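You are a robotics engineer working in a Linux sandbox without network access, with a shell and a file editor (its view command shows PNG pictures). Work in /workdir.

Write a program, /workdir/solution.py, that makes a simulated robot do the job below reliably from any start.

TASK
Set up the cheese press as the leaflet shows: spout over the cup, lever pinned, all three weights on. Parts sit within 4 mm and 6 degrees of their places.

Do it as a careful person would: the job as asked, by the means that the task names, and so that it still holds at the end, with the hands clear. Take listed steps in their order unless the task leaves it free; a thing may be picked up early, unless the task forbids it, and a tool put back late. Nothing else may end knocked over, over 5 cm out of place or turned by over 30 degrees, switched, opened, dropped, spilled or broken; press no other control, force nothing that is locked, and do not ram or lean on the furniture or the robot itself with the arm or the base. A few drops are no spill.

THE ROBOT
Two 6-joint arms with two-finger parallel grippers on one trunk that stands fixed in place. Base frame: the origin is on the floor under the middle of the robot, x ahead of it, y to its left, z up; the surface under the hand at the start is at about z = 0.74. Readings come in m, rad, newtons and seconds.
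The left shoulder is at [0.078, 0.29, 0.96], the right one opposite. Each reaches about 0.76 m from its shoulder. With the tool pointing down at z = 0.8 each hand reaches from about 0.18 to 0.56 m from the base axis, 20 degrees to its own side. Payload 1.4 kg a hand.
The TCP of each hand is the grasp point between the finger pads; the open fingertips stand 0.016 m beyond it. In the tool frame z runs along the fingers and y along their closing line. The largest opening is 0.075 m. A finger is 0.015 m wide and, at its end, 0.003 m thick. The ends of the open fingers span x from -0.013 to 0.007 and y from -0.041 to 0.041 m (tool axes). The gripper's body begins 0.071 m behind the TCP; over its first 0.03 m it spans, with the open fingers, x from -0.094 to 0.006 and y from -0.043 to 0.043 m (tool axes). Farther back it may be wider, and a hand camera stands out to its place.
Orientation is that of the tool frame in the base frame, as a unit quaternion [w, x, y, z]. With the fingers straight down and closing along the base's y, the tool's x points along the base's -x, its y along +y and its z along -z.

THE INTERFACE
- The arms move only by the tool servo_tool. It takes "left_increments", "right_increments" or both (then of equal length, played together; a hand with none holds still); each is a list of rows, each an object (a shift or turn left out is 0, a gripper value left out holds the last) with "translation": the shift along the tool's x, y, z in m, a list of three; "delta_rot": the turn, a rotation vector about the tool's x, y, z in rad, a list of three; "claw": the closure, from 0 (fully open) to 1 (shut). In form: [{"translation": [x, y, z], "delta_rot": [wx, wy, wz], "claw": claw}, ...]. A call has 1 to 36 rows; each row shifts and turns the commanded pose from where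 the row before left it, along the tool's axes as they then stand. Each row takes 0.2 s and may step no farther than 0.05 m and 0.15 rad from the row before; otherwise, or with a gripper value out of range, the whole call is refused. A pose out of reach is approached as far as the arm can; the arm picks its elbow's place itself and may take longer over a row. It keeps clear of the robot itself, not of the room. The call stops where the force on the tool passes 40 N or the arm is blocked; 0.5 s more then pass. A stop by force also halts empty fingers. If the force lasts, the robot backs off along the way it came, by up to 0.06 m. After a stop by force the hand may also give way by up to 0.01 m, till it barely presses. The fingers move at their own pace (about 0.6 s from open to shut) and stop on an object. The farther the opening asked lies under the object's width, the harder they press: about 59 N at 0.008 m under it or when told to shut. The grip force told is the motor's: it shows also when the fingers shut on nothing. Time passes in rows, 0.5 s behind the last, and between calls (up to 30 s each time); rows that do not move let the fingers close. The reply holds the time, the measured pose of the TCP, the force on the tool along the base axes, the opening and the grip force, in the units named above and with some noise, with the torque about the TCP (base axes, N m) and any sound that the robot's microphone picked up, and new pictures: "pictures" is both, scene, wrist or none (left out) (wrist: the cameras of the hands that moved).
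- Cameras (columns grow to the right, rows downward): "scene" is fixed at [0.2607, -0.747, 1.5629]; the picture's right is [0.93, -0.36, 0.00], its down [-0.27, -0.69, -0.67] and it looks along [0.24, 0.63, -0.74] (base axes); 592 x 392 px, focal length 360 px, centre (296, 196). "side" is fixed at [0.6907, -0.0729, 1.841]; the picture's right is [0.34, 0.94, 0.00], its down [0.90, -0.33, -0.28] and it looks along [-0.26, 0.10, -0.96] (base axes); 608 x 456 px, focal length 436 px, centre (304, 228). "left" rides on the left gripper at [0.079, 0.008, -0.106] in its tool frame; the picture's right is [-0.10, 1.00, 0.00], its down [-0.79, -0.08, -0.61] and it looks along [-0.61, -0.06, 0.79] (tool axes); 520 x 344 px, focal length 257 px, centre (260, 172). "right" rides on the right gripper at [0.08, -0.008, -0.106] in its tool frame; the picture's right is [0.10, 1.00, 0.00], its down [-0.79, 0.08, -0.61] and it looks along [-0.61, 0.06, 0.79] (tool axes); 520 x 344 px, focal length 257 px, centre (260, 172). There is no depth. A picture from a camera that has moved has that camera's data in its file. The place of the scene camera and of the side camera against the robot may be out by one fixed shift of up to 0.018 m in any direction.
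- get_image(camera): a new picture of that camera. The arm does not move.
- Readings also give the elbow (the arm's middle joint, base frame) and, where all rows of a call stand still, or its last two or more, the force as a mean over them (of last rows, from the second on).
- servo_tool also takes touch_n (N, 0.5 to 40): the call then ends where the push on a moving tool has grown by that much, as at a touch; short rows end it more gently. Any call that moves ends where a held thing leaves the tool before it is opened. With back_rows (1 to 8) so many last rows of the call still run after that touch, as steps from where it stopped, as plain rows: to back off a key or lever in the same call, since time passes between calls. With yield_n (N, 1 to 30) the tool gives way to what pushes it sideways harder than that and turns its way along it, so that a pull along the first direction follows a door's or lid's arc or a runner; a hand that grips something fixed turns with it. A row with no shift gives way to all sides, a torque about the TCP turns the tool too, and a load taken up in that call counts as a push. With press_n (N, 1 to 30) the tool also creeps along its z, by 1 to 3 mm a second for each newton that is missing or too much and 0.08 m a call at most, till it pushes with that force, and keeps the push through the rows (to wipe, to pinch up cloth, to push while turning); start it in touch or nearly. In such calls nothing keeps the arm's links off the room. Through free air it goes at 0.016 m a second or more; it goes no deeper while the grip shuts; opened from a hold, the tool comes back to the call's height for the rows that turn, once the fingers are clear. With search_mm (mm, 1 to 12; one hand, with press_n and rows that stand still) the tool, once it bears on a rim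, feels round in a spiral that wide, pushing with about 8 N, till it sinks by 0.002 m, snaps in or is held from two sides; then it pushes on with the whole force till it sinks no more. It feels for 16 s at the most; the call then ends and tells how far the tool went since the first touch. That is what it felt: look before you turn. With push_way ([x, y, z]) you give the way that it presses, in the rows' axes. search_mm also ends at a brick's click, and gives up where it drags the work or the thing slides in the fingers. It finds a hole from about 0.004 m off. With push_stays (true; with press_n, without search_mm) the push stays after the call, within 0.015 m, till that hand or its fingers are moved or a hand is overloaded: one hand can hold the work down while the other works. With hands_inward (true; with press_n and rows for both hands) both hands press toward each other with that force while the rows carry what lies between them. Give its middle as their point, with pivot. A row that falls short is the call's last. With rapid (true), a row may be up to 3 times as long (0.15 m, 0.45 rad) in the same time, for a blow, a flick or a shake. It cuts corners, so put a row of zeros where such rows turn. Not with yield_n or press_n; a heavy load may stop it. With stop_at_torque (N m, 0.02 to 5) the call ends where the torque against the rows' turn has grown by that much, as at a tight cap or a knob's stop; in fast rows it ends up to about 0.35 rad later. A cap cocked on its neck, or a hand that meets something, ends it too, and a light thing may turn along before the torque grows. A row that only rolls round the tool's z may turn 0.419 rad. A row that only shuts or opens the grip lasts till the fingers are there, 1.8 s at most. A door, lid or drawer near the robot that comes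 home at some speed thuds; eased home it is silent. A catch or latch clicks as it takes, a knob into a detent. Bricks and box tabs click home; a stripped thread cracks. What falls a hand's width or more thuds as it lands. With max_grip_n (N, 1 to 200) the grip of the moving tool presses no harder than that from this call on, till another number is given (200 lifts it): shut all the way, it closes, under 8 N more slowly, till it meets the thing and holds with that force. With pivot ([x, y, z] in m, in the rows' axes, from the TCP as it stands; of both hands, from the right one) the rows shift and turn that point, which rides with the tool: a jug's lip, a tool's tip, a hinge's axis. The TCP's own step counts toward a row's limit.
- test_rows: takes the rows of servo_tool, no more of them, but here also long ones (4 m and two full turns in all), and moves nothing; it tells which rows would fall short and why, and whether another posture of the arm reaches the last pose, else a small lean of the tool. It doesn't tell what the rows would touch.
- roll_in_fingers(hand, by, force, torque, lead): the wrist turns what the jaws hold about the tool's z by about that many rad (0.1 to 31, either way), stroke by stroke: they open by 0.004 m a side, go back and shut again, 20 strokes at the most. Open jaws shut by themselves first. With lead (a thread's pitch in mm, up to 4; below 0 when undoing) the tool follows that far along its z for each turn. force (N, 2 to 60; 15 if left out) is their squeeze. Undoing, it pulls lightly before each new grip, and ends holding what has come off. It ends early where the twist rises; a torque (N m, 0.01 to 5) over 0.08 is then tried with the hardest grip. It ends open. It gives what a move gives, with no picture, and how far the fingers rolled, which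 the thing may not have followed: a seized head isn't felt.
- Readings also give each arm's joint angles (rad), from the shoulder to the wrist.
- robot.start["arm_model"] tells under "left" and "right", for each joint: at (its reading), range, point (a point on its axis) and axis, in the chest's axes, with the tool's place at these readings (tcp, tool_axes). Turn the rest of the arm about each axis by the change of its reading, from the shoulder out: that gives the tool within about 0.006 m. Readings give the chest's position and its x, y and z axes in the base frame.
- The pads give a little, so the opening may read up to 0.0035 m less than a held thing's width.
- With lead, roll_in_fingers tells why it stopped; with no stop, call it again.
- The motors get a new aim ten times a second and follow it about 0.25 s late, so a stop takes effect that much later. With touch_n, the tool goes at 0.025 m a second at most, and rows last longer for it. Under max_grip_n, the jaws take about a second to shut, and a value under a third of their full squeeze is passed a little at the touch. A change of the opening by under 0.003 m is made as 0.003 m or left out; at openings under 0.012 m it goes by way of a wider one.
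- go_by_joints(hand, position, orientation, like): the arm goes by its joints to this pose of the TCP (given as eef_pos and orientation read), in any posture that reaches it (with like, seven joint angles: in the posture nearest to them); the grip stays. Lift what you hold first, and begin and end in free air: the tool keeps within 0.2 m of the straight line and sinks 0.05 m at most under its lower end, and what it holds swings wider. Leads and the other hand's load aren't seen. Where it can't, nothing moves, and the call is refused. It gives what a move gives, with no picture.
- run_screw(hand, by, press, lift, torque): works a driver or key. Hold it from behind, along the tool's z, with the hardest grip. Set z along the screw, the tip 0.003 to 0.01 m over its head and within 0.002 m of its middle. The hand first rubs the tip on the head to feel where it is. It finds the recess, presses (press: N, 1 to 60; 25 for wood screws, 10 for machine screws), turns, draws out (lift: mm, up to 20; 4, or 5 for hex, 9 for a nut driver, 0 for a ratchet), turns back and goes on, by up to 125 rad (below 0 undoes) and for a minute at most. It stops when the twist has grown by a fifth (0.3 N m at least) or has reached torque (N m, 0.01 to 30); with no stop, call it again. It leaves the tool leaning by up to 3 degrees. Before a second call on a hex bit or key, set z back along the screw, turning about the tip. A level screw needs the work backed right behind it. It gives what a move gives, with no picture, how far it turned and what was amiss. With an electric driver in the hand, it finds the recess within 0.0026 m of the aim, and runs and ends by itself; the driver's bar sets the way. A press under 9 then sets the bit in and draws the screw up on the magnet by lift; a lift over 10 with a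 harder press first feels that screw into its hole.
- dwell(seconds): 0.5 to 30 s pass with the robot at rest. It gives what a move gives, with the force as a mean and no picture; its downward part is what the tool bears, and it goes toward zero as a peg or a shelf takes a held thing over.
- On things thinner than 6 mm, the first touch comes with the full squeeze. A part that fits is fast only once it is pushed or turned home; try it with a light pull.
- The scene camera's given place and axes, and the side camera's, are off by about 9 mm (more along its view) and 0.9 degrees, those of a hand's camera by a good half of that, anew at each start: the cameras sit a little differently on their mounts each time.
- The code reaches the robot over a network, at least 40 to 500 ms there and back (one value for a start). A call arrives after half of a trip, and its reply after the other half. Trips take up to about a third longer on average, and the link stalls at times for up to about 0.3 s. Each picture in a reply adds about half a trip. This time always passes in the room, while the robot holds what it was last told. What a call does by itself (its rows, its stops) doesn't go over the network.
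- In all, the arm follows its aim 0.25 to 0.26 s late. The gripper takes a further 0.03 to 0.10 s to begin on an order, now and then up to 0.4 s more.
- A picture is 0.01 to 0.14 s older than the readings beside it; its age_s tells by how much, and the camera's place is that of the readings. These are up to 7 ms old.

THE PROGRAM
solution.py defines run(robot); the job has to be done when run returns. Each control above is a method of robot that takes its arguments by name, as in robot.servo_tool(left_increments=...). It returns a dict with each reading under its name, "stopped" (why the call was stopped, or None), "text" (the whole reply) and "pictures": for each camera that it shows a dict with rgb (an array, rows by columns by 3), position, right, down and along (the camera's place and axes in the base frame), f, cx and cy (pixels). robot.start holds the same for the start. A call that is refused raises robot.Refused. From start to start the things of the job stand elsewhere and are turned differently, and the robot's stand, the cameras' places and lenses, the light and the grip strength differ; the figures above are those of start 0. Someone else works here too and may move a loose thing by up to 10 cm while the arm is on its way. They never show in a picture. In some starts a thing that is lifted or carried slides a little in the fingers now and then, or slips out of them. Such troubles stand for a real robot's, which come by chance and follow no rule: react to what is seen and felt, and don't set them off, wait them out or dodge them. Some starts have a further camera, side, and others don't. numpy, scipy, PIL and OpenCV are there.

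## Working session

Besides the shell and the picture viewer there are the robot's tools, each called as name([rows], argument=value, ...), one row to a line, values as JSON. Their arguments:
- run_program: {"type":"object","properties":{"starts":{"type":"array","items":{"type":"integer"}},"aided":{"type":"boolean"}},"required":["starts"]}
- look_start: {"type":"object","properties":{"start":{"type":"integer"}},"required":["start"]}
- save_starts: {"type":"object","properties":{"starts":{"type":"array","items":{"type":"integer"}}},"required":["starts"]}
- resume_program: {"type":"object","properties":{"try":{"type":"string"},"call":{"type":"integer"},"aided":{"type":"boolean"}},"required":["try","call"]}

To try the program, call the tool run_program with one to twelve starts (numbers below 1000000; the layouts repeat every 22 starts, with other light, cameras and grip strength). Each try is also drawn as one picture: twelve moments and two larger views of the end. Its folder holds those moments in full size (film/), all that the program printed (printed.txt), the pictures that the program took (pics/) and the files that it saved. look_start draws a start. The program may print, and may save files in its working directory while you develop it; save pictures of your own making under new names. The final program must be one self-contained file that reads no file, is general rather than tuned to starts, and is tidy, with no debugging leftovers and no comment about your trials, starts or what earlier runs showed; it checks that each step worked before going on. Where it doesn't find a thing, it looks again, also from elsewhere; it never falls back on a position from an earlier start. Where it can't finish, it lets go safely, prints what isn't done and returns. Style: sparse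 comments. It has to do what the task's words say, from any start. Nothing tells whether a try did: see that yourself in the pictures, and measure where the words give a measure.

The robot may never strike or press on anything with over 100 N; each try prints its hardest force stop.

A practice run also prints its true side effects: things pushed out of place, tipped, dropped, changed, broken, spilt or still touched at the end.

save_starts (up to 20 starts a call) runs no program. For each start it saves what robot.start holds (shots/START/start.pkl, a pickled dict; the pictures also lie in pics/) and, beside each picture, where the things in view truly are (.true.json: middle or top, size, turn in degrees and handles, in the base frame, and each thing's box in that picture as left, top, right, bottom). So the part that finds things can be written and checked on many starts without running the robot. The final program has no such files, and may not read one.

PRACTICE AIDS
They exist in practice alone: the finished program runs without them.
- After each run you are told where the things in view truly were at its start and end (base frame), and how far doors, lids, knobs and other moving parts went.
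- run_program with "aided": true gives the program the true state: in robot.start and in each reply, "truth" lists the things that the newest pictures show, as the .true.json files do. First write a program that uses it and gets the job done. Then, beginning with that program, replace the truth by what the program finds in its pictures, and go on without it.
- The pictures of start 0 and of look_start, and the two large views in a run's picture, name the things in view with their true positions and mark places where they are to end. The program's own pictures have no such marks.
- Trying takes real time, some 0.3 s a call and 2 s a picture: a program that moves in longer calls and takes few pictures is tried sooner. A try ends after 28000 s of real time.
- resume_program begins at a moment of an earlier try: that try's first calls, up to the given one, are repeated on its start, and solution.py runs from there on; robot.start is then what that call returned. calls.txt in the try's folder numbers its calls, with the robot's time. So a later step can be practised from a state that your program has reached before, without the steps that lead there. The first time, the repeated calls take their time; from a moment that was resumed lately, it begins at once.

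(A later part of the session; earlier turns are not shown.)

```bash
cd /workdir; cat dev/hooks.py; ls runs/035_start239 runs/035_start239/film; ls runs/035_start239/pics | wc -l
```

```text
import re, resource, pickle as _pickle, time as _time, traceback as _tb, os as _os
cv2.setNumThreads(1)
np.set_printoptions(precision=1, suppress=True, linewidth=200)
RESUME = UPTO = None
LIMIT, PATCH = 1500, ''
_NAME = {'cheese press base': 'base', 'guide post': 'post', 'cross bar': 'bar', 'plunger': 'plunger', 'press lever': 'lever', 'pivot pin': 'pin', 'weight spindle': 'spindle', 'iron weight': 'weight', 'follower': 'follower', 'whey cup': 'cup', 'curd mold': 'mold', 'drip pan': 'pan'}
_tap = None


def say(*a):
    if _tap and a[0] is not None: print('%4d %6.1f' % (_tap.n, _tap.clock), *a, file=_tap.text, flush=True)


class Tap:
    def __init__(s, robot):
        global _tap
        s.robot, s.start, s.Refused, s.n, s.clock, s.last = robot, robot.start, robot.Refused, 0, 0, robot.start
        s.f, s.text, _tap = open('log.pkl', 'wb'), open('log.txt', 'w'), s
        s.keep('start', {}, robot.start)

    def keep(s, *rec):
        _pickle.dump((s.n, *rec), s.f); s.f.flush()

    def __getattr__(s, name):
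        def call(**k):
            if s.clock > LIMIT: raise SystemExit
            r = getattr(s.robot, name)(**k)
            s.n += 1; s.clock = r.get('clock', s.clock); s.last = {**s.last, **r}
            s.keep(name, k, {**r, 'pictures': {c: {**p, 'rgb': cv2.imencode('.jpg', p['rgb'], [1, 97, cv2.IMWRITE_JPEG_SAMPLING_FACTOR, cv2.IMWRITE_JPEG_SAMPLING_FACTOR_444])[1]} for c, p in r.get('pictures', {}).items()}})
            extra = {x: v for x, v in r.items() if v and not x.startswith(('left_', 'right_', 'chest')) and x not in ('clock', 'text', 'pictures', 'truth') and 'allow a turn' not in x and not x.startswith('stop') or x == 'stopped' and v}
            if extra: say('   !!', name, extra)
            return r
        return call


def _wrap(owner, name, before=None, after=None):
    f = owner[name] if isinstance(owner, dict) else getattr(owner, name)
    def g(*a, **k):
        if before: say(before(*a, **k))
        t0 = _time.process_time()
        r = f(*a, **k)
        if after: say(after(r, *a, **k), '[%.1fs]' % (_time.process_time() - t0) if _time.process_time() - t0 > 1.5 else '')
        return r
    owner.__setitem__(name, g) if isinstance(owner, dict) else setattr(owner, name, g)


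def _err(t):
    c = [np.array(x['centre']) for x in _tap.last.get('truth') or [] if _NAME.get(x['name']) == t.kind]
    if not c: return ''
    e = min((t.middle - x for x in c), key=norm) * 1e3
    return '(%.1f %.1f %.1f)' % tuple(e) if norm(e) > 1.5 or t.holder else ''


def _looked(seen, job, arm, *wanted, **k):
    w = job.world
    _tap.keep('look', arm.name, dict(cam=arm.camera.pose, tools=[a.tool for a in w.arms], beads=[body_beads(a.links, a.width) for a in w.arms], things={t.name: t.pose for t in w.known()}))
    return '    look %s ' % arm.name[0] + ' '.join('%s%s%.0f%s' % (t.name[:3], ':' if t in seen else '?', 100 * (getattr(t, 'share', 0) or 0), _err(t)) for t in w.things.values() if t in seen or t in wanted)


def _glid(r, job, arm, T, *a, **k):
    f = _tap.last[arm.name + '_contact_force']
    return '      glide %s off %s lead %s F %s' % (arm.name[0], apart(T, arm.tool) * 1e3, arm.lead[:3] * 1e3, np.array(f))


def _at(arm, T): return '%s (%.3f %.3f %.3f) pitch %.0f' % (arm.name, *T[:3, 3], math.acos(-T[2, 2]) / DEG)


_g = globals()
_wrap(Pilot, 'look', after=_looked)
_wrap(Pilot, 'glide', after=_glid)
_wrap(Pilot, 'travel', after=lambda r, j, arm, *a: '    travel ' + _at(arm, arm.tool))
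_wrap(Pilot, 'grip', after=lambda r, j, arm, o, **k: '    grip %s %.1f -> %.1f mm %.0f N' % (arm.name, o * 1e3, arm.width * 1e3, _tap.last[arm.name + '_finger_force']))
_wrap(Pilot, 'mislay', lambda j, t: '  MISLAID ' + t.name)
_wrap(Pilot, 'seek', lambda j, t, *a, **k: '  SEEK ' + t.name)
_wrap(_g, 'regain', after=lambda r, v, t: '  REGAIN %s %s' % (t.name, r))
_wrap(Job, 'inspect', lambda j: 'STEP inspect')
_wrap(Pilot, 'calibrate', after=lambda r, j, a: '  calibrated %s dq %s t %s base %s' % (a.name, a.errors[:6] / DEG, a.errors[11:14] * 1e3, _err(j.world.base)))
_wrap(_g, 'find', after=lambda r, v, t, *a, **k: '  find %s %s %s tilt %.0f %s %.2f' % (t.name, r, t.middle * 1e3, math.acos(min(1, t.pose[2, 2])) / DEG, _err(t) if r else '', getattr(t, 'share', 0) or 0))
_wrap(_g, 'plan', after=lambda m, t, *a, **k: '  plan %s: %s cost %.1f %s' % (t.name, m.kind, m.cost, _at(m.arm, t.pose @ m.first.grip)) if m else '  plan None')
_wrap(Job, 'recover', lambda j, t, e: '  TROUBLE %s: %s' % (t.name, e))
_wrap(Job, 'misfit', after=lambda r, j, t, s: '  misfit %s %.1f mm %.1f %.1f deg' % (t.name, r[0] * 1e3, r[1] / DEG, r[2] / DEG) if r[0] < .03 else None)
_wrap(Job, 'look_over', lambda j, t, *a: '  LOOK_OVER ' + t[0].name)
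_wrap(PinFit, 'thread', lambda f: '  THREAD', lambda r, f: '  threaded %s %s' % (r, _fitlog(f)))
def _fitlog(f): return 'gap %.1f off %s F %s' % (f.gap * 1e3, apart(f.target(f.gap), f.arm.tool) * 1e3, np.array(_tap.last[f.arm.name + '_contact_force']))
_wrap(Pilot, 'shove', after=lambda r, j, m, *a: '      shove F %s' % [np.array(_tap.last[x.name + '_contact_force']) for x in m[0]] if len(next(iter(m[-1].values()))) > 1 and next(iter(m[-1].values()))[1].any() else None)
_wrap(Fit, 'press', after=lambda r, f, *a: '      press %s %s' % (a, _fitlog(f)))
for _n in ('slide', 'tip_in', 'enter'): _wrap(Fit, _n, after=lambda r, f, *a, _n=_n: '    %s %s %s' % (_n, r, _fitlog(f)))
_wrap(Fit, 'run', lambda f: '  FIT %s %s' % (f.thing.name, f.arm.name))
_wrap(Fit, 'withdraw', lambda f: '  WITHDRAW %s gap %.1f' % (f.thing.name, f.gap * 1e3))
for _n in ('take', 'put_down', 'hand_over'): _wrap(Job, _n, lambda j, a, t, *x, _n=_n: '  %s %s %s' % (_n.upper(), t.name, a.name))


class _P(_pickle.Pickler):
    def persistent_id(s, o):
        if isinstance(o, type) and _g.get(o.__name__) is o and o.__module__ == Job.__module__: return 'c' + o.__name__
        if isinstance(o, Shape): return 's' + next(k for k, v in SHAPES.items() if v is o)
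        if isinstance(o, (Tap, View)): return 'r'


class _U(_pickle.Unpickler):
    def persistent_load(s, i): return _g[i[1:]] if i[0] == 'c' else SHAPES[i[1:]] if i[0] == 's' else None


_mount = Job.mount


def _mount_saved(job, step, *a, **k):
    if UPTO and not a and STEPS.index(step) >= UPTO: raise SystemExit
    with open('ck_%d_%.2f.pkl' % (_tap.n, _tap.clock), 'wb') as f: _P(f).dump((_tap.n, job))
    say('STEP', step.name + '(aside)' * bool(a))
    r = _mount(job, step, *a, **k)
    say('DONE' if r else 'FAILED', step.name)
    return r


Job.mount, _run, _clear, _Job = _mount_saved, run, Job.clear_the_way, Job


def run(robot):
    tap = Tap(robot)
    try:
        if robot.start['clock'] > 0:
            import glob
            found = [p for p in glob.glob('/workdir/runs/*_start%s/ck_*_*.pkl' % re.search(r'start(\d+)', _os.getcwd()).group(1)) if abs(float(p[:-4].split('_')[-1]) - robot.start['clock']) < 0.9]
            tap.n, job = min((_U(open(p, 'rb')).load() for p in ([RESUME] if RESUME else found)), key=lambda c: sum(norm(a.q - np.delete(robot.start[a.name + '_joint angles'], 2)) for a in c[1].world.arms))
            say('resume', robot.start['clock'], [norm(a.q - np.delete(robot.start[a.name + '_joint angles'], 2)) for a in job.world.arms])
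            tap.clock = robot.start['clock']; exec(PATCH)
            job.robot, job.views = tap, []
            for a in job.world.arms: a.__dict__.setdefault('drag', np.zeros(6)); a.__dict__.setdefault('barred', [])
            Job.survey, Job.__new__, Job.__init__ = (lambda j: None), (lambda c, r: job), (lambda j, r: None)
            type(job).clear_the_way = _clear if not job.world.things['cup'].fitted else lambda j: None
            _run(tap)
        else:
            _run(tap)
    except SystemExit:
        pass
    except Exception:
        say(_tb.format_exc()); print(_tb.format_exc()[-600:])
    say('END cpu %.0f mem %d' % (_time.process_time(), resource.getrusage(0).ru_maxrss / 1e3))
Thing.awkward = False
Thing.votes = 0
_wrap(Job, 'check_load', after=lambda r, j, a: '  CHECKED %.2f' % a.held.share if a.held.share < .6 or j.views[-1].arm is not a else None)
def _fs(view, pan, _f=follow_spout):
    T = pan.local; _f(view, pan)
    if pan.local is not T: say('  SPOUT turned %.0f' % (twist_of(inv(T) @ pan.local)[5] / DEG))
follow_spout = _fs
Thing.origin = None
_wrap(Job, 'look_in_place', lambda j, t, s: '  IN_PLACE? ' + t.name, lambda r, j, t, s: '  IN_PLACE %s %s %.2f' % (t.name, t.known, t.share or 0))
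Arm.leeway = .042
_wrap(PinFit, 'dip', after=lambda r, f: '  DIP %s %s' % (r, _fitlog(f)))
_wrap(_g, 'follow_slide', after=lambda r, v, t: '  SLID %s %.2f' % (t.name, t.share) if r else None)
runs/035_start239:
calls.txt
film
film.png
pics
printed.txt
solution.py

runs/035_start239/film:
00_0s.png
01_33s.png
02_74s.png
03_111s.png
04_215s.png
05_275s.png
06_392s.png
07_484s.png
08_669s.png
09_835s.png
10_1093s.png
11_1172s.png
314
```

```bash
cd /workdir && cat t_mock.py && cat src/i_pilot.py && tail -5 runs/035_start239/calls.txt
```

```text
"""t_mock.py L...: the whole job on a kinematic stand-in, without vision; prints troubles"""
from t_plan import *
import S as M, traceback
V=os.environ.get('V')
class Mock:
    class Refused(Exception): pass
    def __init__(s,job): s.job=job; s.clock=0; s.cmd={a:chain(a.side,a.q)[6] for a in job.world.arms}; s.width={a:.075 for a in job.world.arms}; s.q={a:a.q for a in job.world.arms}
    def servo_tool(s,max_grip_n=None,**k):
        r={'stopped':None}
        assert len({len(v) for v in k.values()})==1
        for a in s.cmd:
            for row in k.get(a.name+'_increments',[]):
                t=np.r_[row.get('translation',[0]*3),row.get('delta_rot',[0]*3)]
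                if norm(t[:3])>.05 or norm(t[3:])>.15: raise s.Refused('step %s'%t)
                s.cmd[a]=s.cmd[a]@nudge(t); q=joints_for(a.side,s.cmd[a])
                if not ((q>LOW)&(q<HIGH)).all(): r['reach']=1; break
                q=q-a.load(chain(a.side,q))/STIFFNESS; s.q[a]=q-np.clip(q-s.q[a],-FRICTION,FRICTION)
                f=getattr(s.job,'fit',None)
                if f and f.arm is a:
                    T=a.frames(s.q[a])[6]@a.local; gap=-(apply(inv(s.job.seat(f.step))@T,f.marks)-f.step.marks).mean(0)@f.step.way if a.held else 0
                    if -.02<gap<0 and norm((T@f.thing.local)[:3,3]-s.job.seat(f.step)[:3,3])<.02: s.q[a]=a.solve(pose(gap*f.way)@T)
                if 'claw' in row: s.width[a]=.075*(1-row['claw']) or s.job.expect
            T=chain(a.side,s.q[a])[6]; x,y,z,w=Rotation.from_matrix(T[:3,:3]).as_quat()
            r.update({a.name+'_joint angles':np.insert(s.q[a],2,0),a.name+'_eef_pos':T[:3,3],a.name+'_orientation':[w,x,y,z],a.name+'_width':s.width[a]})
        s.clock+=.2*len(next(iter(k.values())))+.9
        return r
class MJ(Job):
    def look(s,arm,*wanted,**k):
        s.views=[None]; import S; S.follow_slide=lambda v,t: False
        for t in wanted: t.share=.9
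        s.robot.clock+=.3; return list(wanted)
    def take(s,arm,thing,berth,*a):
        s.expect=berth.width; s.say('take',thing,arm); s.takes=getattr(s,'takes',0)+1; e=arm.solve(thing.pose@berth.grip)[2]; e<.7 and s.out.append('far %s %.2f'%(thing.name,e)); return super().take(arm,thing,berth,*a)
    def recover(s,thing,e): s.out.append('TROUBLE %s: %s @%s'%(thing.name,e,'<'.join(f.name for f in traceback.extract_tb(e.__traceback__)[:0:-1][:4]))); super().recover(thing,e)
    def put_down(s,arm,thing,*a): s.say('down',thing,arm); return super().put_down(arm,thing,*a)
    def seek(s,thing,*a): s.out.append('SEEK '+thing.name); thing.known=True
    def look_over(s,things,*a): return things
    def set_free(s,arm,berth,parent=None):
        t=arm.held; f=getattr(s,'fit',None); g=f and f.thing is t and f.gap
        T=t.pose; super().set_free(arm,berth,parent)
        if g and abs(g)<.004: t.local=inv(t.parent.pose)@pose(g*f.way)@T
    def say(s,what,thing,arm):
        if V: s.out.append('%s %s %s %.0f'%(what,thing.name[:3],arm.name[0],s.robot.clock))
    def mount(s,step,aside=False):
        if aside: s.out.append('ASIDE '+step.name)
        return super().mount(step,aside)
_run=Fit.run
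def _r(s):
    s.job.fit=s
    try:
        e=s.arm.solve(s.target(0))[2]
        if e<.75: s.job.out.append('stretch %s %.2f'%(s.thing.name,e))
        return _run(s)
    finally: s.job.fit=None
Fit.run=_r
_mv=Fit.move
Fit.move=lambda s,gap,offset=EYE,push=0.,sideways=np.zeros(3): _mv(s,gap,offset,push*1e-3,sideways*1e-3)
def mock(s):
    w=world_of(s); j=MJ.__new__(MJ); j.robot=type('R',(),{'start':tl.start(s)}); MJ.__init__(j,j.robot); j.world=w; j.out=[]
    for a in w.arms: a.command=a.reading=chain(a.side,a.q)[6]; a.width=.075
    j.robot=Mock(j); return j
def mock_from(path,L=0):
    from lv import checkpoint
    j=mock(L); j.world=w=checkpoint(path).world
    for a in w.arms: a.command=a.reading=chain(a.side,a.q)[6]; a.lead=np.zeros(6)
    j.robot=Mock(j)
    for a in w.arms: j.robot.width[a]=a.width
    return j
def finish_mock(j,tag=''):
    t0=time.process_time()
    try: j.assemble(); j.finish()
    except Trouble as e: j.out.append('STOP %s'%e)
    except Exception: j.out.append(traceback.format_exc()[-900:])
    o=[x for i,x in enumerate(j.out) if x not in j.out[:i]]
    print('%s %.0fs cpu %.0f left %s | '%(tag,j.robot.clock,time.process_time()-t0,[st.name for st in STEPS if not j.world.things[st.name].fitted][:1])+' | '.join(o),flush=True)
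if __name__=='__main__':
  for s in map(int,sys.argv[1:]):
    t0=time.process_time(); j=mock(s)
    for t in j.world.things.values():
        if not t.known and t.name!='rack': j.out.append('unknown '+t.name)
    try: j.assemble(); j.finish()
    except Trouble as e: j.out.append('STOP %s'%e)
    except Exception: j.out.append(traceback.format_exc()[-900:])
    o=[x for i,x in enumerate(j.out) if x not in j.out[:i]]
    print('L%d takes %d %.0fs cpu %.0f left %s | '%(s,j.takes,j.robot.clock,time.process_time()-t0,[st.name for st in STEPS if not j.world.things[st.name].fitted][:1])+' | '.join(o),flush=True)


# ------------------------------------------------------- moving and looking

MOST_LEAD = np.r_[[0.016] * 3, [0.06] * 3]


def apart(A, B):
    """Shift and turn from A to B, along the room's axes."""
    return np.r_[B[:3, 3] - A[:3, 3], twist_of(B @ inv(A))[3:]]


def led(T, lead):
    return pose(T[..., :3, 3] + lead[..., :3], nudge(lead)[..., :3, :3] @ T[..., :3, :3])


def within_limits(arm, poses):
    return chain(arm.side, np.clip(joints_for(arm.side, np.array(poses)), LOW + 0.02, HIGH - 0.02))[6]


def viewpoints(arm, points, near, far, n=5000):
    """Postures in which the camera has one of the points in the free part of its picture."""
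    random = arm.world.random
    H = heading(*random.uniform((-120, 0, -110), (120, 105, 110), (n, 3)).T)
    spots = unit(np.c_[random.uniform((-0.5, -0.45), (0.5, -0.12), (n, 2)), np.ones(n)]) * random.uniform(near, far, (n, 1))
    spots = (H[:, :3, :3] @ apply(arm.camera.local, spots)[..., None])[..., 0]
    Q = arm.solve(pose(random.choice(points, n) - spots) @ H)
    return Q[(strain(arm, Q) < 0.7) & (slack(Q) > 0.2) & (np.abs(Q[:, 4] - HALF) < 1.0)]


class Pilot:
    def __init__(self, robot):
        self.robot, self.world = robot, World(robot.start)
        self.views = []

    def servo(self, paths, opening=None, **options):
        """Plays the commanded poses of one arm or both, and comes to rest."""
        paths, rows = {arm: np.concatenate([[arm.command], within_limits(arm, poses)]) for arm, poses in paths.items()}, {}
        for arm, poses in paths.items():
            rows[arm] = [{'translation': t[:3].tolist(), 'delta_rot': t[3:].tolist()}
                         for t in twist_of(inv(poses[:-1]) @ poses[1:])] + [{}]
            if opening is not None:
                rows[arm][0]['claw'] = float(np.clip(1 - opening / WIDEST, 0, 1))
        for part in np.array_split(np.arange(len(poses)), 1 + (len(poses) - 1) // 36):
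            increments = {arm.name + '_increments': [rows[arm][i] for i in part] for arm in rows}
            try:
                reply = self.robot.servo_tool(**increments, **options)
            except self.robot.Refused as refusal:
                raise Trouble(refusal)
            fault = reply['stopped'] or any('reach' in key for key in reply) and 'out of reach'
            for arm in self.world.arms:
                arm.width = reply[arm.name + '_width']
            for arm, poses in paths.items():
                arm.read(reply, joints_for(arm.side, poses[part]))
                arm.command = poses[min(part[-1] + 1, len(poses) - 1)]
                if fault:
                    arm.command, arm.lead, arm.drag = arm.reading, np.zeros(6), np.zeros(6)
                    arm.leeway = max(0.88 * arm.leeway, 0.028)
            if fault:
                raise Trouble(fault)

    def grip(self, arm, opening, **options):
        self.servo({arm: [arm.command]}, opening, **options)

    def travel(self, arm, goal, opening=None, make_way=True):
        """Goes by a free way to a posture."""
        width, other = arm.width if opening is None else opening, self.world.other(arm)
        if slack(goal) <= 0:
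            raise Trouble('out of reach')
        stops = route(arm, goal, width)
        if stops is None and make_way and not other.held and not other.parked:
            self.travel(other, other.home, WIDEST, False)
            stops = route(arm, goal, width)
        if stops is None:
            raise Trouble('no free way')
        Q = np.concatenate([np.linspace(a, b, 30, endpoint=False) for a, b in zip([arm.q] + stops, stops)] + [[goal]])
        T = chain(arm.side, Q)[6]
        tips = apply(T @ arm.held.local, arm.held.shape.skin[:4]) if arm.held else T[:, None, :3, 3]
        effort = np.maximum.reduce([norm(np.diff(T[:, :3, 3], axis=0), axis=1) / 0.032,
                                    norm(np.diff(tips, axis=0), axis=2).max(1) / 0.04,
                                    turn_of(inv(T[:-1]) @ T[1:]) / 0.11, np.abs(np.diff(Q, axis=0)).max(1) / 0.12])
        done = np.r_[0, np.cumsum(effort)]
        effort = effort * (1 + np.exp(-done[:-1]) + 1.5 * np.exp(done[1:] - done[-1])) * (1.25 if arm.held else 1)
        done = np.r_[0, np.cumsum(effort + 1e-9)]
        times = np.linspace(0, done[-1], 2 + int(done[-1]))[1:]
        Q = np.stack([np.interp(times, done, column) for column in Q.T], 1)
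        fading = np.outer(np.exp(-times / 4), apart(arm.aim(arm.q), arm.command))
        try:
            self.servo({arm: led(arm.aim(Q), fading)}, opening)
        except Trouble:
            arm.barred.append(Q[min(norm(Q - arm.q, axis=1).argmin() + 2, len(Q) - 1)])
            raise
        arm.barred = []
        arm.lead = np.clip(0.7 * apart(arm.aim(arm.q), arm.command), -MOST_LEAD / 2, MOST_LEAD / 2)

    def park(self, arm):
        other = self.world.other(arm)
        if not arm.held and not arm.parked:
            try:
                self.travel(arm, arm.home, WIDEST)
            except Trouble:
                if other.held:
                    self.travel(other, other.home)
                self.travel(arm, arm.home, WIDEST)

    def shove(self, moves, step=0.004):
        """Moves tools straight through true poses, at each of which they push with a force at a point of theirs."""
        paths = {arm: [arm.command] for arm in moves[0]}
        for move in moves:
            aims = {arm: led(arm.aim(arm.solve(T), *push), arm.lead) for arm, (T, *push) in move.items()}
            change = norm(np.reshape([apart(paths[arm][-1], aims[arm]) for arm in aims], (-1, 2, 3)), axis=2)
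            stretched = any(joints_for(arm.side, T)[2] < 0.75 for arm in aims for T in (paths[arm][-1], aims[arm]))
            count = 1 + int((change / (min(step, 0.004) if stretched else step, 0.06)).max())
            for arm, aim in aims.items():
                paths[arm] += list(between(paths[arm][-1], aim, count))
        self.servo({arm: poses[1:] for arm, poses in paths.items()})

    def glide(self, arm, T, learn=0.7, step=0.014):
        """Moves the tool straight toward a true pose, and learns by how much the command has to lead."""
        self.shove([{arm: (T,)}], step)
        arm.lead = np.clip(arm.lead + learn * (apart(arm.aim(arm.q), arm.command) - arm.lead), -MOST_LEAD, MOST_LEAD)

    def bring(self, arm, T, within, marks=np.zeros((1, 3)), most=4, weights=np.eye(3)):
        """Glides until the marks, given in the tool's frame, are near enough to where the pose T has them."""
        lead = arm.lead
        for _ in range(most):
            miss = norm((apply(arm.tool, marks) - apply(T, marks)) @ weights, axis=1).max()
            if miss < within and turn_of(inv(T) @ arm.tool) < 1.2 * DEG:
                return
            self.glide(arm, T)
        if norm(arm.tool[:3, 3] - T[:3, 3]) > 0.012:
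            arm.lead = lead
            self.glide(arm, arm.tool, 0)
            raise Trouble('the hand is held up')

    def snap(self, arm):
        view = View(self.world, arm, self.robot.get_image(camera=arm.name)['pictures'][arm.name])
        self.views = self.views[-11:] + [view]
        return view

    def follow(self, view, thing, closely):
        """Tracks a thing in a picture, allowing for some slip if it isn't just where it was."""
        if thing.holder:
            thing.loosen(spread((0.3, 0.05, 0.3), (0.1, 0.4, 0.1)), thing.holder.tool)
            slip = finger_slip(thing)
        else:
            turn, lift = min(12, 0.6 / thing.shape.radius), 0.1 if thing is self.world.base else 1
            slip = about_middle(thing.shape, thing.pose, spread((7, 7, 1.5 * lift), (lift, lift, turn)))
            slip *= 0.06 if thing.fitted else 1
        return track(view, thing, slip, 0.78 if closely else 0.35)

    def look(self, arm, *wanted, rested=False):
        """Takes a picture and brings the known things up to date; gives those that were seen."""
        view, seen = self.snap(arm), []
        eye = view.pose[:3, 3]
        things = sorted(self.world.known(), key=lambda t: norm(t.middle - eye) / t.shape.radius ** 0.5)
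        for thing in things:
            if thing in wanted or len(seen) < 6 and norm(thing.middle - eye) < 0.55:
                state = self.follow(view, thing, thing in wanted)
                if thing.kind == 'pan' and thing.fitted and thing.share:
                    follow_spout(view, thing)
                seen += [thing] * bool(state)
                if state and thing.kind == 'lever':
                    thing.votes = min(thing.votes + holes_agree(view, thing), 40)
                gone = state is False and (thing in wanted or len(view.shows(thing.middle[None], [])))
                if gone and thing is self.world.base and not rested:  # the hand may still be on its way
                    with suppress(Trouble):
                        self.servo({arm: [arm.command] * 20})
                    return self.look(arm, *wanted, rested=True)
                if gone and not thing.holder and not thing.fitted:
                    self.mislay(thing)
        view.pose = arm.camera.pose
        return seen

    def mislay(self, thing):
        thing.known = False

    def view_from(self, arm, Q, rate, keep_off=None, most=70):
        """Goes to the free posture among Q that has the best rating; tells whether there was one."""
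        Q = Q[:600]
        Q = Q[Room(arm).clearance(Q, WIDEST) > 0.024]
        if keep_off is not None and len(Q):
            Q = Q[gaps_between(body_beads(arm.frames(Q), WIDEST), GIRTH, *keep_off) > 0.026]
        Q = Q[:most]
        rates = np.array([rate(Eye(self.world, arm, T, WIDEST), q) for T, q in zip(arm.frames(Q)[6], Q)])
        rates = rates * np.exp(-0.08 * norm((Q - arm.q) * PACE, axis=1))
        for i in np.argsort(-rates)[:3]:
            if rates[i] > 0:
                with suppress(Trouble):
                    self.travel(arm, Q[i], WIDEST, False)
                    return True
        return False

    def face(self, arm, things, keep_off=None):
        """Goes to where the camera has a good view of some things; tells whether it could."""
        def rate(eye, _):
            return sum(min(eye.sight(t.shape, t.pose, eye.screens(t), 40).weight.sum(), 300) ** 0.5 for t in things)

        return self.view_from(arm, viewpoints(arm, [t.middle for t in things], 0.2, 0.34), rate, keep_off, 30)

    def overhead(self, arm, points, near, far):
        """Viewpoints at which the hand stays above anything that may stand on the table."""
        Q = viewpoints(arm, points, near, far, 9000)
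        T = arm.frames(Q)[6]
        return Q[(lowest(arm, Q) > CRUISE + 0.01) & (T[:, 0, 3] < 0.62) & (T[:, 2, 2] < -0.6)]

    def calibrate(self, arm):
        """Learns the arm's errors from the base of the press, seen in unlike postures."""
        base, used = self.world.base, []

        def rate(eye, q):
            novelty = min([1.3] + [norm((q - p) * (0.7, 1, 1, 1, 1.3, 1)) for p in used])
            return min(eye.sight(base.shape, base.pose, eye.screens(base), 60).weight.sum(), 700) * novelty

        for x, y, yaw, pitch in ((0.4, 0.08, 25, 16), (0.42, 0.02, 30, 28), (0.34, 0.14, 15, 20), (0.44, 0.2, 45, 28)) * 2:
            if not base.known:
                lookout = pose((x, -arm.side * y, 1.03)) @ heading(arm.side * yaw, pitch)
                self.travel(arm, joints_for(arm.side, lookout), WIDEST)
            elif not self.view_from(arm, self.overhead(arm, [base.middle - 0.05 * UP], 0.28, 0.42), rate):
                continue
            view = self.snap(arm)
            if not (base.known and track(view, base, least=0.6)):
                base.known = False
                if not (find([view], base, roughly=True) and track(view, base)):
                    continue
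                used = used[:2]
            used.append(arm.q)
            if len(used) == 5:
                break
        if len(used) < 3:
            raise Trouble('the base of the press was not found')

    def scan(self, arm, cells, wanted):
        """Takes the picture that shows most of the places which are still wanted."""
        def shown(eye):
            index = eye.shows(cells, eye.screens())
            return index, np.minimum(0.38 / norm(cells[index] - eye.pose[:3, 3], axis=1), 1.1) ** 3

        def rate(eye, _):
            index, sharpness = shown(eye)
            return np.minimum(wanted[index], 1) @ sharpness

        points = cells[(wanted > 0.5 * wanted.max()) & (arm.side * cells[:, 1] < 0.15)]
        if not len(points) or not self.view_from(arm, self.overhead(arm, points, 0.28, 0.45), rate):
            return False
        self.look(arm)
        index, sharpness = shown(self.views[-1])
        wanted[index] *= np.exp(-0.9 * sharpness)
        return True

    def survey(self):
        world = self.world
        cells = grid(np.arange(0.19, 0.82, 0.04), np.arange(-0.56, 0.57, 0.04), [TABLE + 0.012])
        wanted, views = np.ones(len(cells)), []
        for arm in world.arms:
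            find_mount(View(world, arm, self.robot.start['pictures'][arm.name]))
        self.park(world.left)
        for arm in world.arms[::-1]:
            self.calibrate(arm)
            views.append(self.views[-1])
            for _ in range(5):
                if not world.base.known:
                    self.calibrate(arm)
                if self.scan(arm, cells, wanted):
                    views.append(self.views[-1])
            self.park(arm)
        world.top = Top(views)
        things = list(world.things.values())
        for thing in things * 2:
            if not thing.known:
                find(views, thing)
        for thing in things:
            if not thing.known:
                with suppress(Trouble):
                    self.seek(thing, earlier=views)

    def seek(self, thing, near=None, earlier=()):
        """Looks for a thing, first near where it was and then everywhere, until it is found."""
        world, views = self.world, list(earlier)
        cells = grid(np.arange(0.17, 0.86, 0.035), np.arange(-0.6, 0.61, 0.035), [TABLE + 0.012])
        cells = cells[world.top.beyond(cells) < 0]
        wanted = 0.1 + (0 * cells[:, 0] if near is None else np.exp(-(norm(cells[:, :2] - near[:2], axis=1) / 0.13) ** 2))
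        if near is None and earlier:
            wanted += Clues(views, thing).hints(cells)
        for count in range(10):
            free = [arm for arm in world.arms if not arm.held]
            arm = max(free, key=lambda arm: wanted ** 2 @ np.exp(-3 * arm.side * cells[:, 1]))
            self.park(world.other(arm))
            if self.scan(arm, cells, wanted):
                views = views[-5:] + self.views[-1:]
                for other in world.things.values():
                    if other is world.base and not other.known:
                        other.known = regain(views[-1], other)
                    if not other.known:
                        find(views if views[1:] else self.views[-2:], other, near if count < 3 and other is thing else None)
            if thing.known:
                return
        raise Trouble('it is not to be found')
475 1157.3 s get_image
476 1162.7 s servo_tool
477 1166.0 s servo_tool
478 1166.3 s get_image
479 1171.7 s servo_tool
```

View /workdir/runs/035_start239/film/04_215s.png

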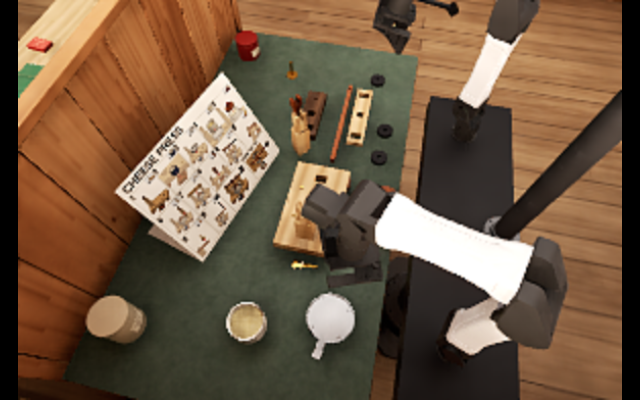

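```bash
cd /workdir && cmp solution.py dev/final_035.txt && echo same; cat t_plan.py; cat build.py; cat src/g_room.py; ls S.py && cmp S.py solution.py
```

```text
same
from dv import *
import tl,sys,os
ALL=os.environ.get('ALL')
def world_of(s):
    w=World(tl.start(s));tp=true_poses(tl.truth(s))
    for k,(T,tilt) in tp.items():
        if tilt and k=='post': c=apply(T,SHAPES[k].middle); T=pose(c)@rot(2,math.pi)@rot(1,92*DEG)@pose(-SHAPES[k].middle)
        elif tilt:
            rests=resting_poses(SHAPES[k]);r=rests[np.argmin(np.abs(rests[:,2,2]))];c=apply(T,SHAPES[k].middle)
            T=pose((c[0],c[1],TABLE))@rot(2,np.arctan2(T[1,2],T[0,2])-np.arctan2(r[1,2],r[0,2]))@r;T[:2,3]-=apply(T,SHAPES[k].middle)[:2]-c[:2]
        if k in w.things: w.things[k].reset(T,spread(.5,.1));w.things[k].known=True
    b=w.base.pose;l=w.things['leaflet'];l.reset(pose((b[0,3]+.245,b[1,3],TABLE))@rot(2,-HALF),spread(1,1));l.known=True
    r=w.things['rack']; r.reset(pose((1.5,0,TABLE)),spread(1,1)); r.known=True
    class Tp:
        def beyond(s,P): return np.maximum(np.abs(P[...,1])-.62,.2-P[...,0])
    w.top=Tp()
    for a in w.arms: a.q=a.home;a.refresh()
    return w
def desc(arm,T):
    q=arm.solve(T);return '%s%.0f'%(arm.name[0].upper(),np.arccos(-T[2,2])/DEG)
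if __name__=='__main__':
  for s in map(int,sys.argv[1:]):
    w=world_of(s);j=Job.__new__(Job);j.world=w;out=[f'L{s} base {w.base.pose[:2,3]}']
    for st in STEPS:
        t=w.things[st.name];t0=time.time();txt='';bad=False
        if not t.known: out.append(st.name+' unknown');t.known=True;t.reset(j.seat(st),spread(.1,.1));continue
        for k in range(6):
            seat=j.seat(st);carry=-(seat[:3,:3]@st.way)*(st.depth+HOVER)
            try: m=plan(t,seat,carry,.045*UP,[w.left] if t.kind=="pin" else w.arms)
            except Trouble as e: txt+=' FAIL';bad=True;break
            a=m.arm
            def put(a,T,wd): a.q=a.solve(T);a.width=wd;a.refresh();a.q=a.solve(T);a.refresh()
            if not t.holder:
                txt+=' %s(%.1f)'%(desc(a,t.pose@m.first.grip),m.cost);put(a,t.pose@m.first.grip,m.first.width);t.reset(inv(m.first.held),spread(.1,.1),a);a.held=t;txt+='~'*int(turn_of(inv(m.first.held)@m.first.grip)/.2)
            elif m.kind=='relay':
                txt+=' RELAY';t.reset(m.at@m.berth.grip@t.local,spread(.1,.1));a.held=None
            elif m.kind=='handover':
                txt+=' HAND';b=w.other(a);put(b,m.at@m.second.grip,m.second.width);t.reset(inv(m.second.grip),spread(.1,.1),b);a.held=None;b.held=t
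            else:
                txt+='>%s(%.1f)'%(desc(a,seat@m.berth.grip),m.cost);break
        for a in w.arms: a.held=None;a.q=a.home;a.width=.075;a.refresh()
        t.reset(j.seat(st),spread(.1,.1))
        if ALL or bad or txt.count('(')>2 or m.cost>3 or txt.count('HAND')>(st.name in('bar','lever')) or '~' in txt: out.append(st.name[:3]+txt)
    print(' | '.join(out))
"""build.py [final | NAME]: concatenates src/*.py (+ dev/hooks.py + dev/NAME.py) into solution.py"""
import sys,glob
def source(): return ''.join(open(f).read() for f in sorted(glob.glob('/workdir/src/*.py')))
if __name__=='__main__':
    s=source()
    if sys.argv[1]!='final':
        s+='\n\n'+open('/workdir/dev/hooks.py').read()
        for n in sys.argv[1:]:
            if '=' in n: s+='\n'+n+'\n'
            elif n!='dev': s+='\n\n'+open(f'/workdir/dev/{n}.py').read()
    compile(s,'solution.py','exec')
    open('/workdir/solution.py','w').write(s.rstrip()+'\n')
    print(len(s.splitlines()),'lines')


# -------------------------------------------------- keeping clear of things

FAR, WALL, CRUISE = 0.035, 0.65, TABLE + 0.215
PACE = np.array([1.3, 1.2, 1.0, 0.7, 0.7, 0.5])
RISES = pose(np.array([(0, 0, 40), (-20, 0, 30), (0, 20, 30), (0, -20, 30)]) * MM)


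def gaps_to(shape, T, P, radii, far=FAR):
    """The least room between a shape at the pose T and each row of spheres."""
    off = P - apply(T, shape.middle)
    gaps = np.sqrt(np.einsum('...i,...i', off, off)) - shape.radius - radii
    near = gaps < far
    if near.any():
        Q, radii = apply(inv(T), P[near]), np.broadcast_to(radii, near.shape)[near]
        boxed = np.maximum.reduce(list((np.abs(Q - shape.middle) + shape.low - shape.middle).T))
        closer = boxed - radii < far
        boxed[closer] = shape.distance(Q[closer])
        gaps[near] = boxed - radii
    return gaps.min(-1)


def gaps_between(P, radii, others, other_radii):
    """The least room between each row of spheres and one set of other spheres."""
    gaps = np.full(P.shape[:-1], FAR)
    radii = np.broadcast_to(radii, gaps.shape)
    low, high = others.min(0) - 0.16, others.max(0) + 0.16
    near = np.flatnonzero(((P > low) & (P < high)).all(-1))
    for part in np.array_split(near, 1 + len(near) // 10000):
        apart = cdist(P.reshape(-1, 3)[part], others) - other_radii
        gaps.flat[part] = apart.min(1) - radii.flat[part]
    return gaps.min(-1)


class Room:
    """What one arm has to keep clear of; beside is a posture in which to imagine the other arm."""

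    def __init__(self, arm, without=(), beside=None):
        world, other, self.arm = arm.world, arm.world.other(arm), arm
        skipped = [*without, arm.held, None if beside is None else other.held]
        things = [t for t in world.things.values() if (t.known or t is world.base) and t not in skipped]
        self.shapes = [(t.shape, t.pose) for t in things] + [(SHELF, EYE)]
        self.beads = body_beads(other.links if beside is None else other.frames(beside), other.width)

    def gaps(self, P, radii):
        above = (P[..., 2] - radii).min(-1) - TABLE
        gaps = [np.minimum(3 * above + MM, above + 8 * MM), WALL - (np.abs(P[..., 1]) + radii).max(-1)]
        gaps += [gaps_to(shape, T, P, radii) for shape, T in self.shapes]
        return np.minimum.reduce(gaps + [gaps_between(P, radii, self.beads, np.maximum(GIRTH, RADII + 6 * MM))])

    def allowed(self, Q, width):
        """The room that the robot's own guard leaves; it goes by the readings."""
        shelf = gaps_to(SHELF, EYE, hand_beads(chain(self.arm.side, Q)[6], width), HAND[:, 3]) - 9 * MM
        return np.minimum.reduce([shelf] + [0.1 * norm((Q - q) * PACE, axis=1) - 4 * MM for q in self.arm.barred])

    def clearance(self, Q, width=None, loaded=False, least=0.0):
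        """The least room at each posture; none where the posture has no more than the least slack."""
        gaps, valid = np.full(Q.shape[:-1], -1.0), slack(Q) > least
        width = np.broadcast_to(self.arm.width if width is None else width, valid.shape).ravel()
        held, index = self.arm.held, np.flatnonzero(valid)
        for part in np.array_split(index, 1 + len(index) // 600) if len(index) else ():
            frames = self.arm.frames(Q.reshape(-1, 6)[part])
            P = body_beads(frames, width[part])
            room = [self.gaps(P, RADII), self.allowed(Q.reshape(-1, 6)[part], width[part]),
                    gaps_between(P[:, :LINKS], GIRTH[:LINKS], self.beads, GIRTH)]
            if loaded and held:
                T = frames[6] @ held.local
                room += [self.gaps(apply(T, held.shape.probes), MM),
                         gaps_to(held.shape, EYE, apply(inv(T), P[:, :LINKS]), RADII[:LINKS])]
            gaps.flat[part] = np.minimum.reduce(room)
        return gaps


def lowest(arm, Q):
    """The height of the lowest point of the hand and of what it holds."""
    T = arm.frames(Q)[6]
    z = (hand_beads(T, arm.width)[..., 2] - HAND[:, 3]).min(-1)
    return np.minimum(z, apply(T @ arm.held.local, arm.held.shape.probes)[..., 2].min(-1)) if arm.held else z


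class Router:
    """Finds a free way for an arm to a posture."""

    def __init__(self, arm, goal, width, margin):
        self.arm, self.width, self.margin, self.room = arm, width, margin, Room(arm)
        self.ends = np.array([arm.q, goal])
        self.least = min(0, slack(self.ends).min() - 0.01)
        self.given = self.room.clearance(self.ends, width, True, self.least)

    def spare(self, Q, margin):
        """How much more room there is than is needed; near the ends, as much as they have will do."""
        away = norm((Q[:, None] - self.ends) * PACE, axis=2)
        needed = np.minimum((self.given - 1.5 * MM + 0.06 * away).min(1), margin)
        return self.room.clearance(Q, self.width, True, self.least) - needed

    def tightest(self, a, b, margin):
        Q = np.linspace(a, b, 3 + int(norm((b - a) * PACE) / 0.03))
        spare = self.spare(Q, margin)
        return spare.min(), Q[spare.argmin()]

    def clear(self, a, b, margin=None):
        return self.tightest(a, b, margin or self.margin)[0] > 0

    def stairs(self, q):
        """Postures that lead up from q, straight where that is free."""
        arm, stairs = self.arm, [q]
        while q is not None and lowest(arm, q) < CRUISE and len(stairs) < 9:
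            steps = arm.solve(RISES @ arm.frames(q)[6] @ arm.local)
            if slack(steps[0]) < 0.08:
                steps[0] = q - [0, 0.08, 0, 0, 0, 0]
            q = next((step for step in steps if self.clear(q, step)), None)
            stairs += [q] * (q is not None)
        return stairs

    def connect(self, up, down, nodes, toll, margin):
        """The cheapest way from one flight of stairs to the other; toll is what a step costs at each height."""
        nodes, last = nodes[slack(nodes) > 0.1], len(up) + len(down) - 1
        nodes = np.r_[up, down[::-1], nodes[self.spare(nodes, margin) > 3 * MM][:400]]
        tolls, length = toll(lowest(self.arm, nodes)), cdist(nodes * PACE, nodes * PACE) + 1e-9
        cost, sure = (0.05 + length + length ** 2) * (tolls + tolls[:, None]), np.zeros(length.shape, bool)
        for k in range(last):
            sure[k + 1, k] = sure[k, k + 1] = k + 1 != len(up)
        for _ in range(60):
            before, way = dijkstra(cost, indices=0, return_predecessors=True)[1], [last]
            while way[-1] > 0:
                way.append(before[way[-1]])
            if way[-1] < 0:
                return None
            for a, b in zip(way, way[1:]):
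                spare, q = (1, None) if sure[a, b] else self.tightest(nodes[a], nodes[b], margin)
                sure[a, b] = sure[b, a] = spare > 0
                if spare <= 0:
                    off = (((nodes - q) * PACE) ** 2).sum(1)
                    along = (off[:, None] - off + length ** 2) / (2 * length)
                    t = np.clip(along, 0, length)
                    cost[~sure & (off[:, None] - 2 * t * along + t * t < (0.02 + min(-2.5 * spare, 0.12)) ** 2)] = np.inf
            if sure[way[:-1], way[1:]].all():
                return self.straightened(list(nodes[way[::-1]]), toll, margin)

    def straightened(self, way, toll, margin):
        def price(*stops):
            Q = np.concatenate([np.linspace(a, b, 8) for a, b in zip(stops, stops[1:])])
            return norm(np.diff(Q, axis=0) * PACE, axis=1) @ toll(lowest(self.arm, Q[1:]))

        for k in range(len(way) - 2, 0, -1):
            a, via, b = way[k - 1:k + 2]
            if price(a, b) < 1.1 * price(a, via, b) and self.clear(a, b, margin):
                del way[k]
        return way[1:]

    def route(self):
        """Postures to pass, or None. The hand goes over everything, but keeps a load low where all is known."""
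        arm, world, (start, goal), way, n = self.arm, self.arm.world, self.ends, None, 800
        A, B = arm.frames(self.ends)[6]
        if norm(A[:3, 3] - B[:3, 3]) < 0.08 and turn_of(inv(A) @ B) < 0.7 and self.clear(start, goal):
            return [goal]
        up, down, random = self.stairs(start), self.stairs(goal), world.random
        if arm.held and len(world.known()) == len(NAMES):
            T = arm.frames(start + random.uniform(-0.1, 1.1, (n, 1)).clip(0, 1) * (goal - start))[6]
            T[:, :2, 3] += random.normal(0, 0.09, (n, 2))
            T[:, 2, 3] += TABLE + 0.035 + 0.24 * random.random(n) ** 1.7 - lowest(arm, arm.solve(T))
            nodes = arm.solve(T[world.top.beyond(T[:, :3, 3]) < -0.05])
            way = self.connect(up, down, nodes, lambda z: 1 + ((z - TABLE) / 0.07) ** 2, 0.024)
        if not way and self.clear(up[-1], down[-1]):
            way = up[1:] + down[::-1]
        if not way:
            nodes = up[-1] + random.uniform(-0.4, 1.4, (n, 1)).clip(0, 1) * (down[-1] - up[-1])
            nodes += random.normal(0, 0.55, (n, 6)) * random.random((n, 1)) ** 0.7
            way = self.connect(up, down, nodes, lambda z: 0.5 + np.clip((CRUISE - z) / 0.06, 0, 3), self.margin)
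        return way


def route(arm, goal, width):
    return Router(arm, goal, width, 0.016).route() or Router(arm, goal, width, 0.008).route()
S.py
S.py solution.py differ: byte 1, line 1
```

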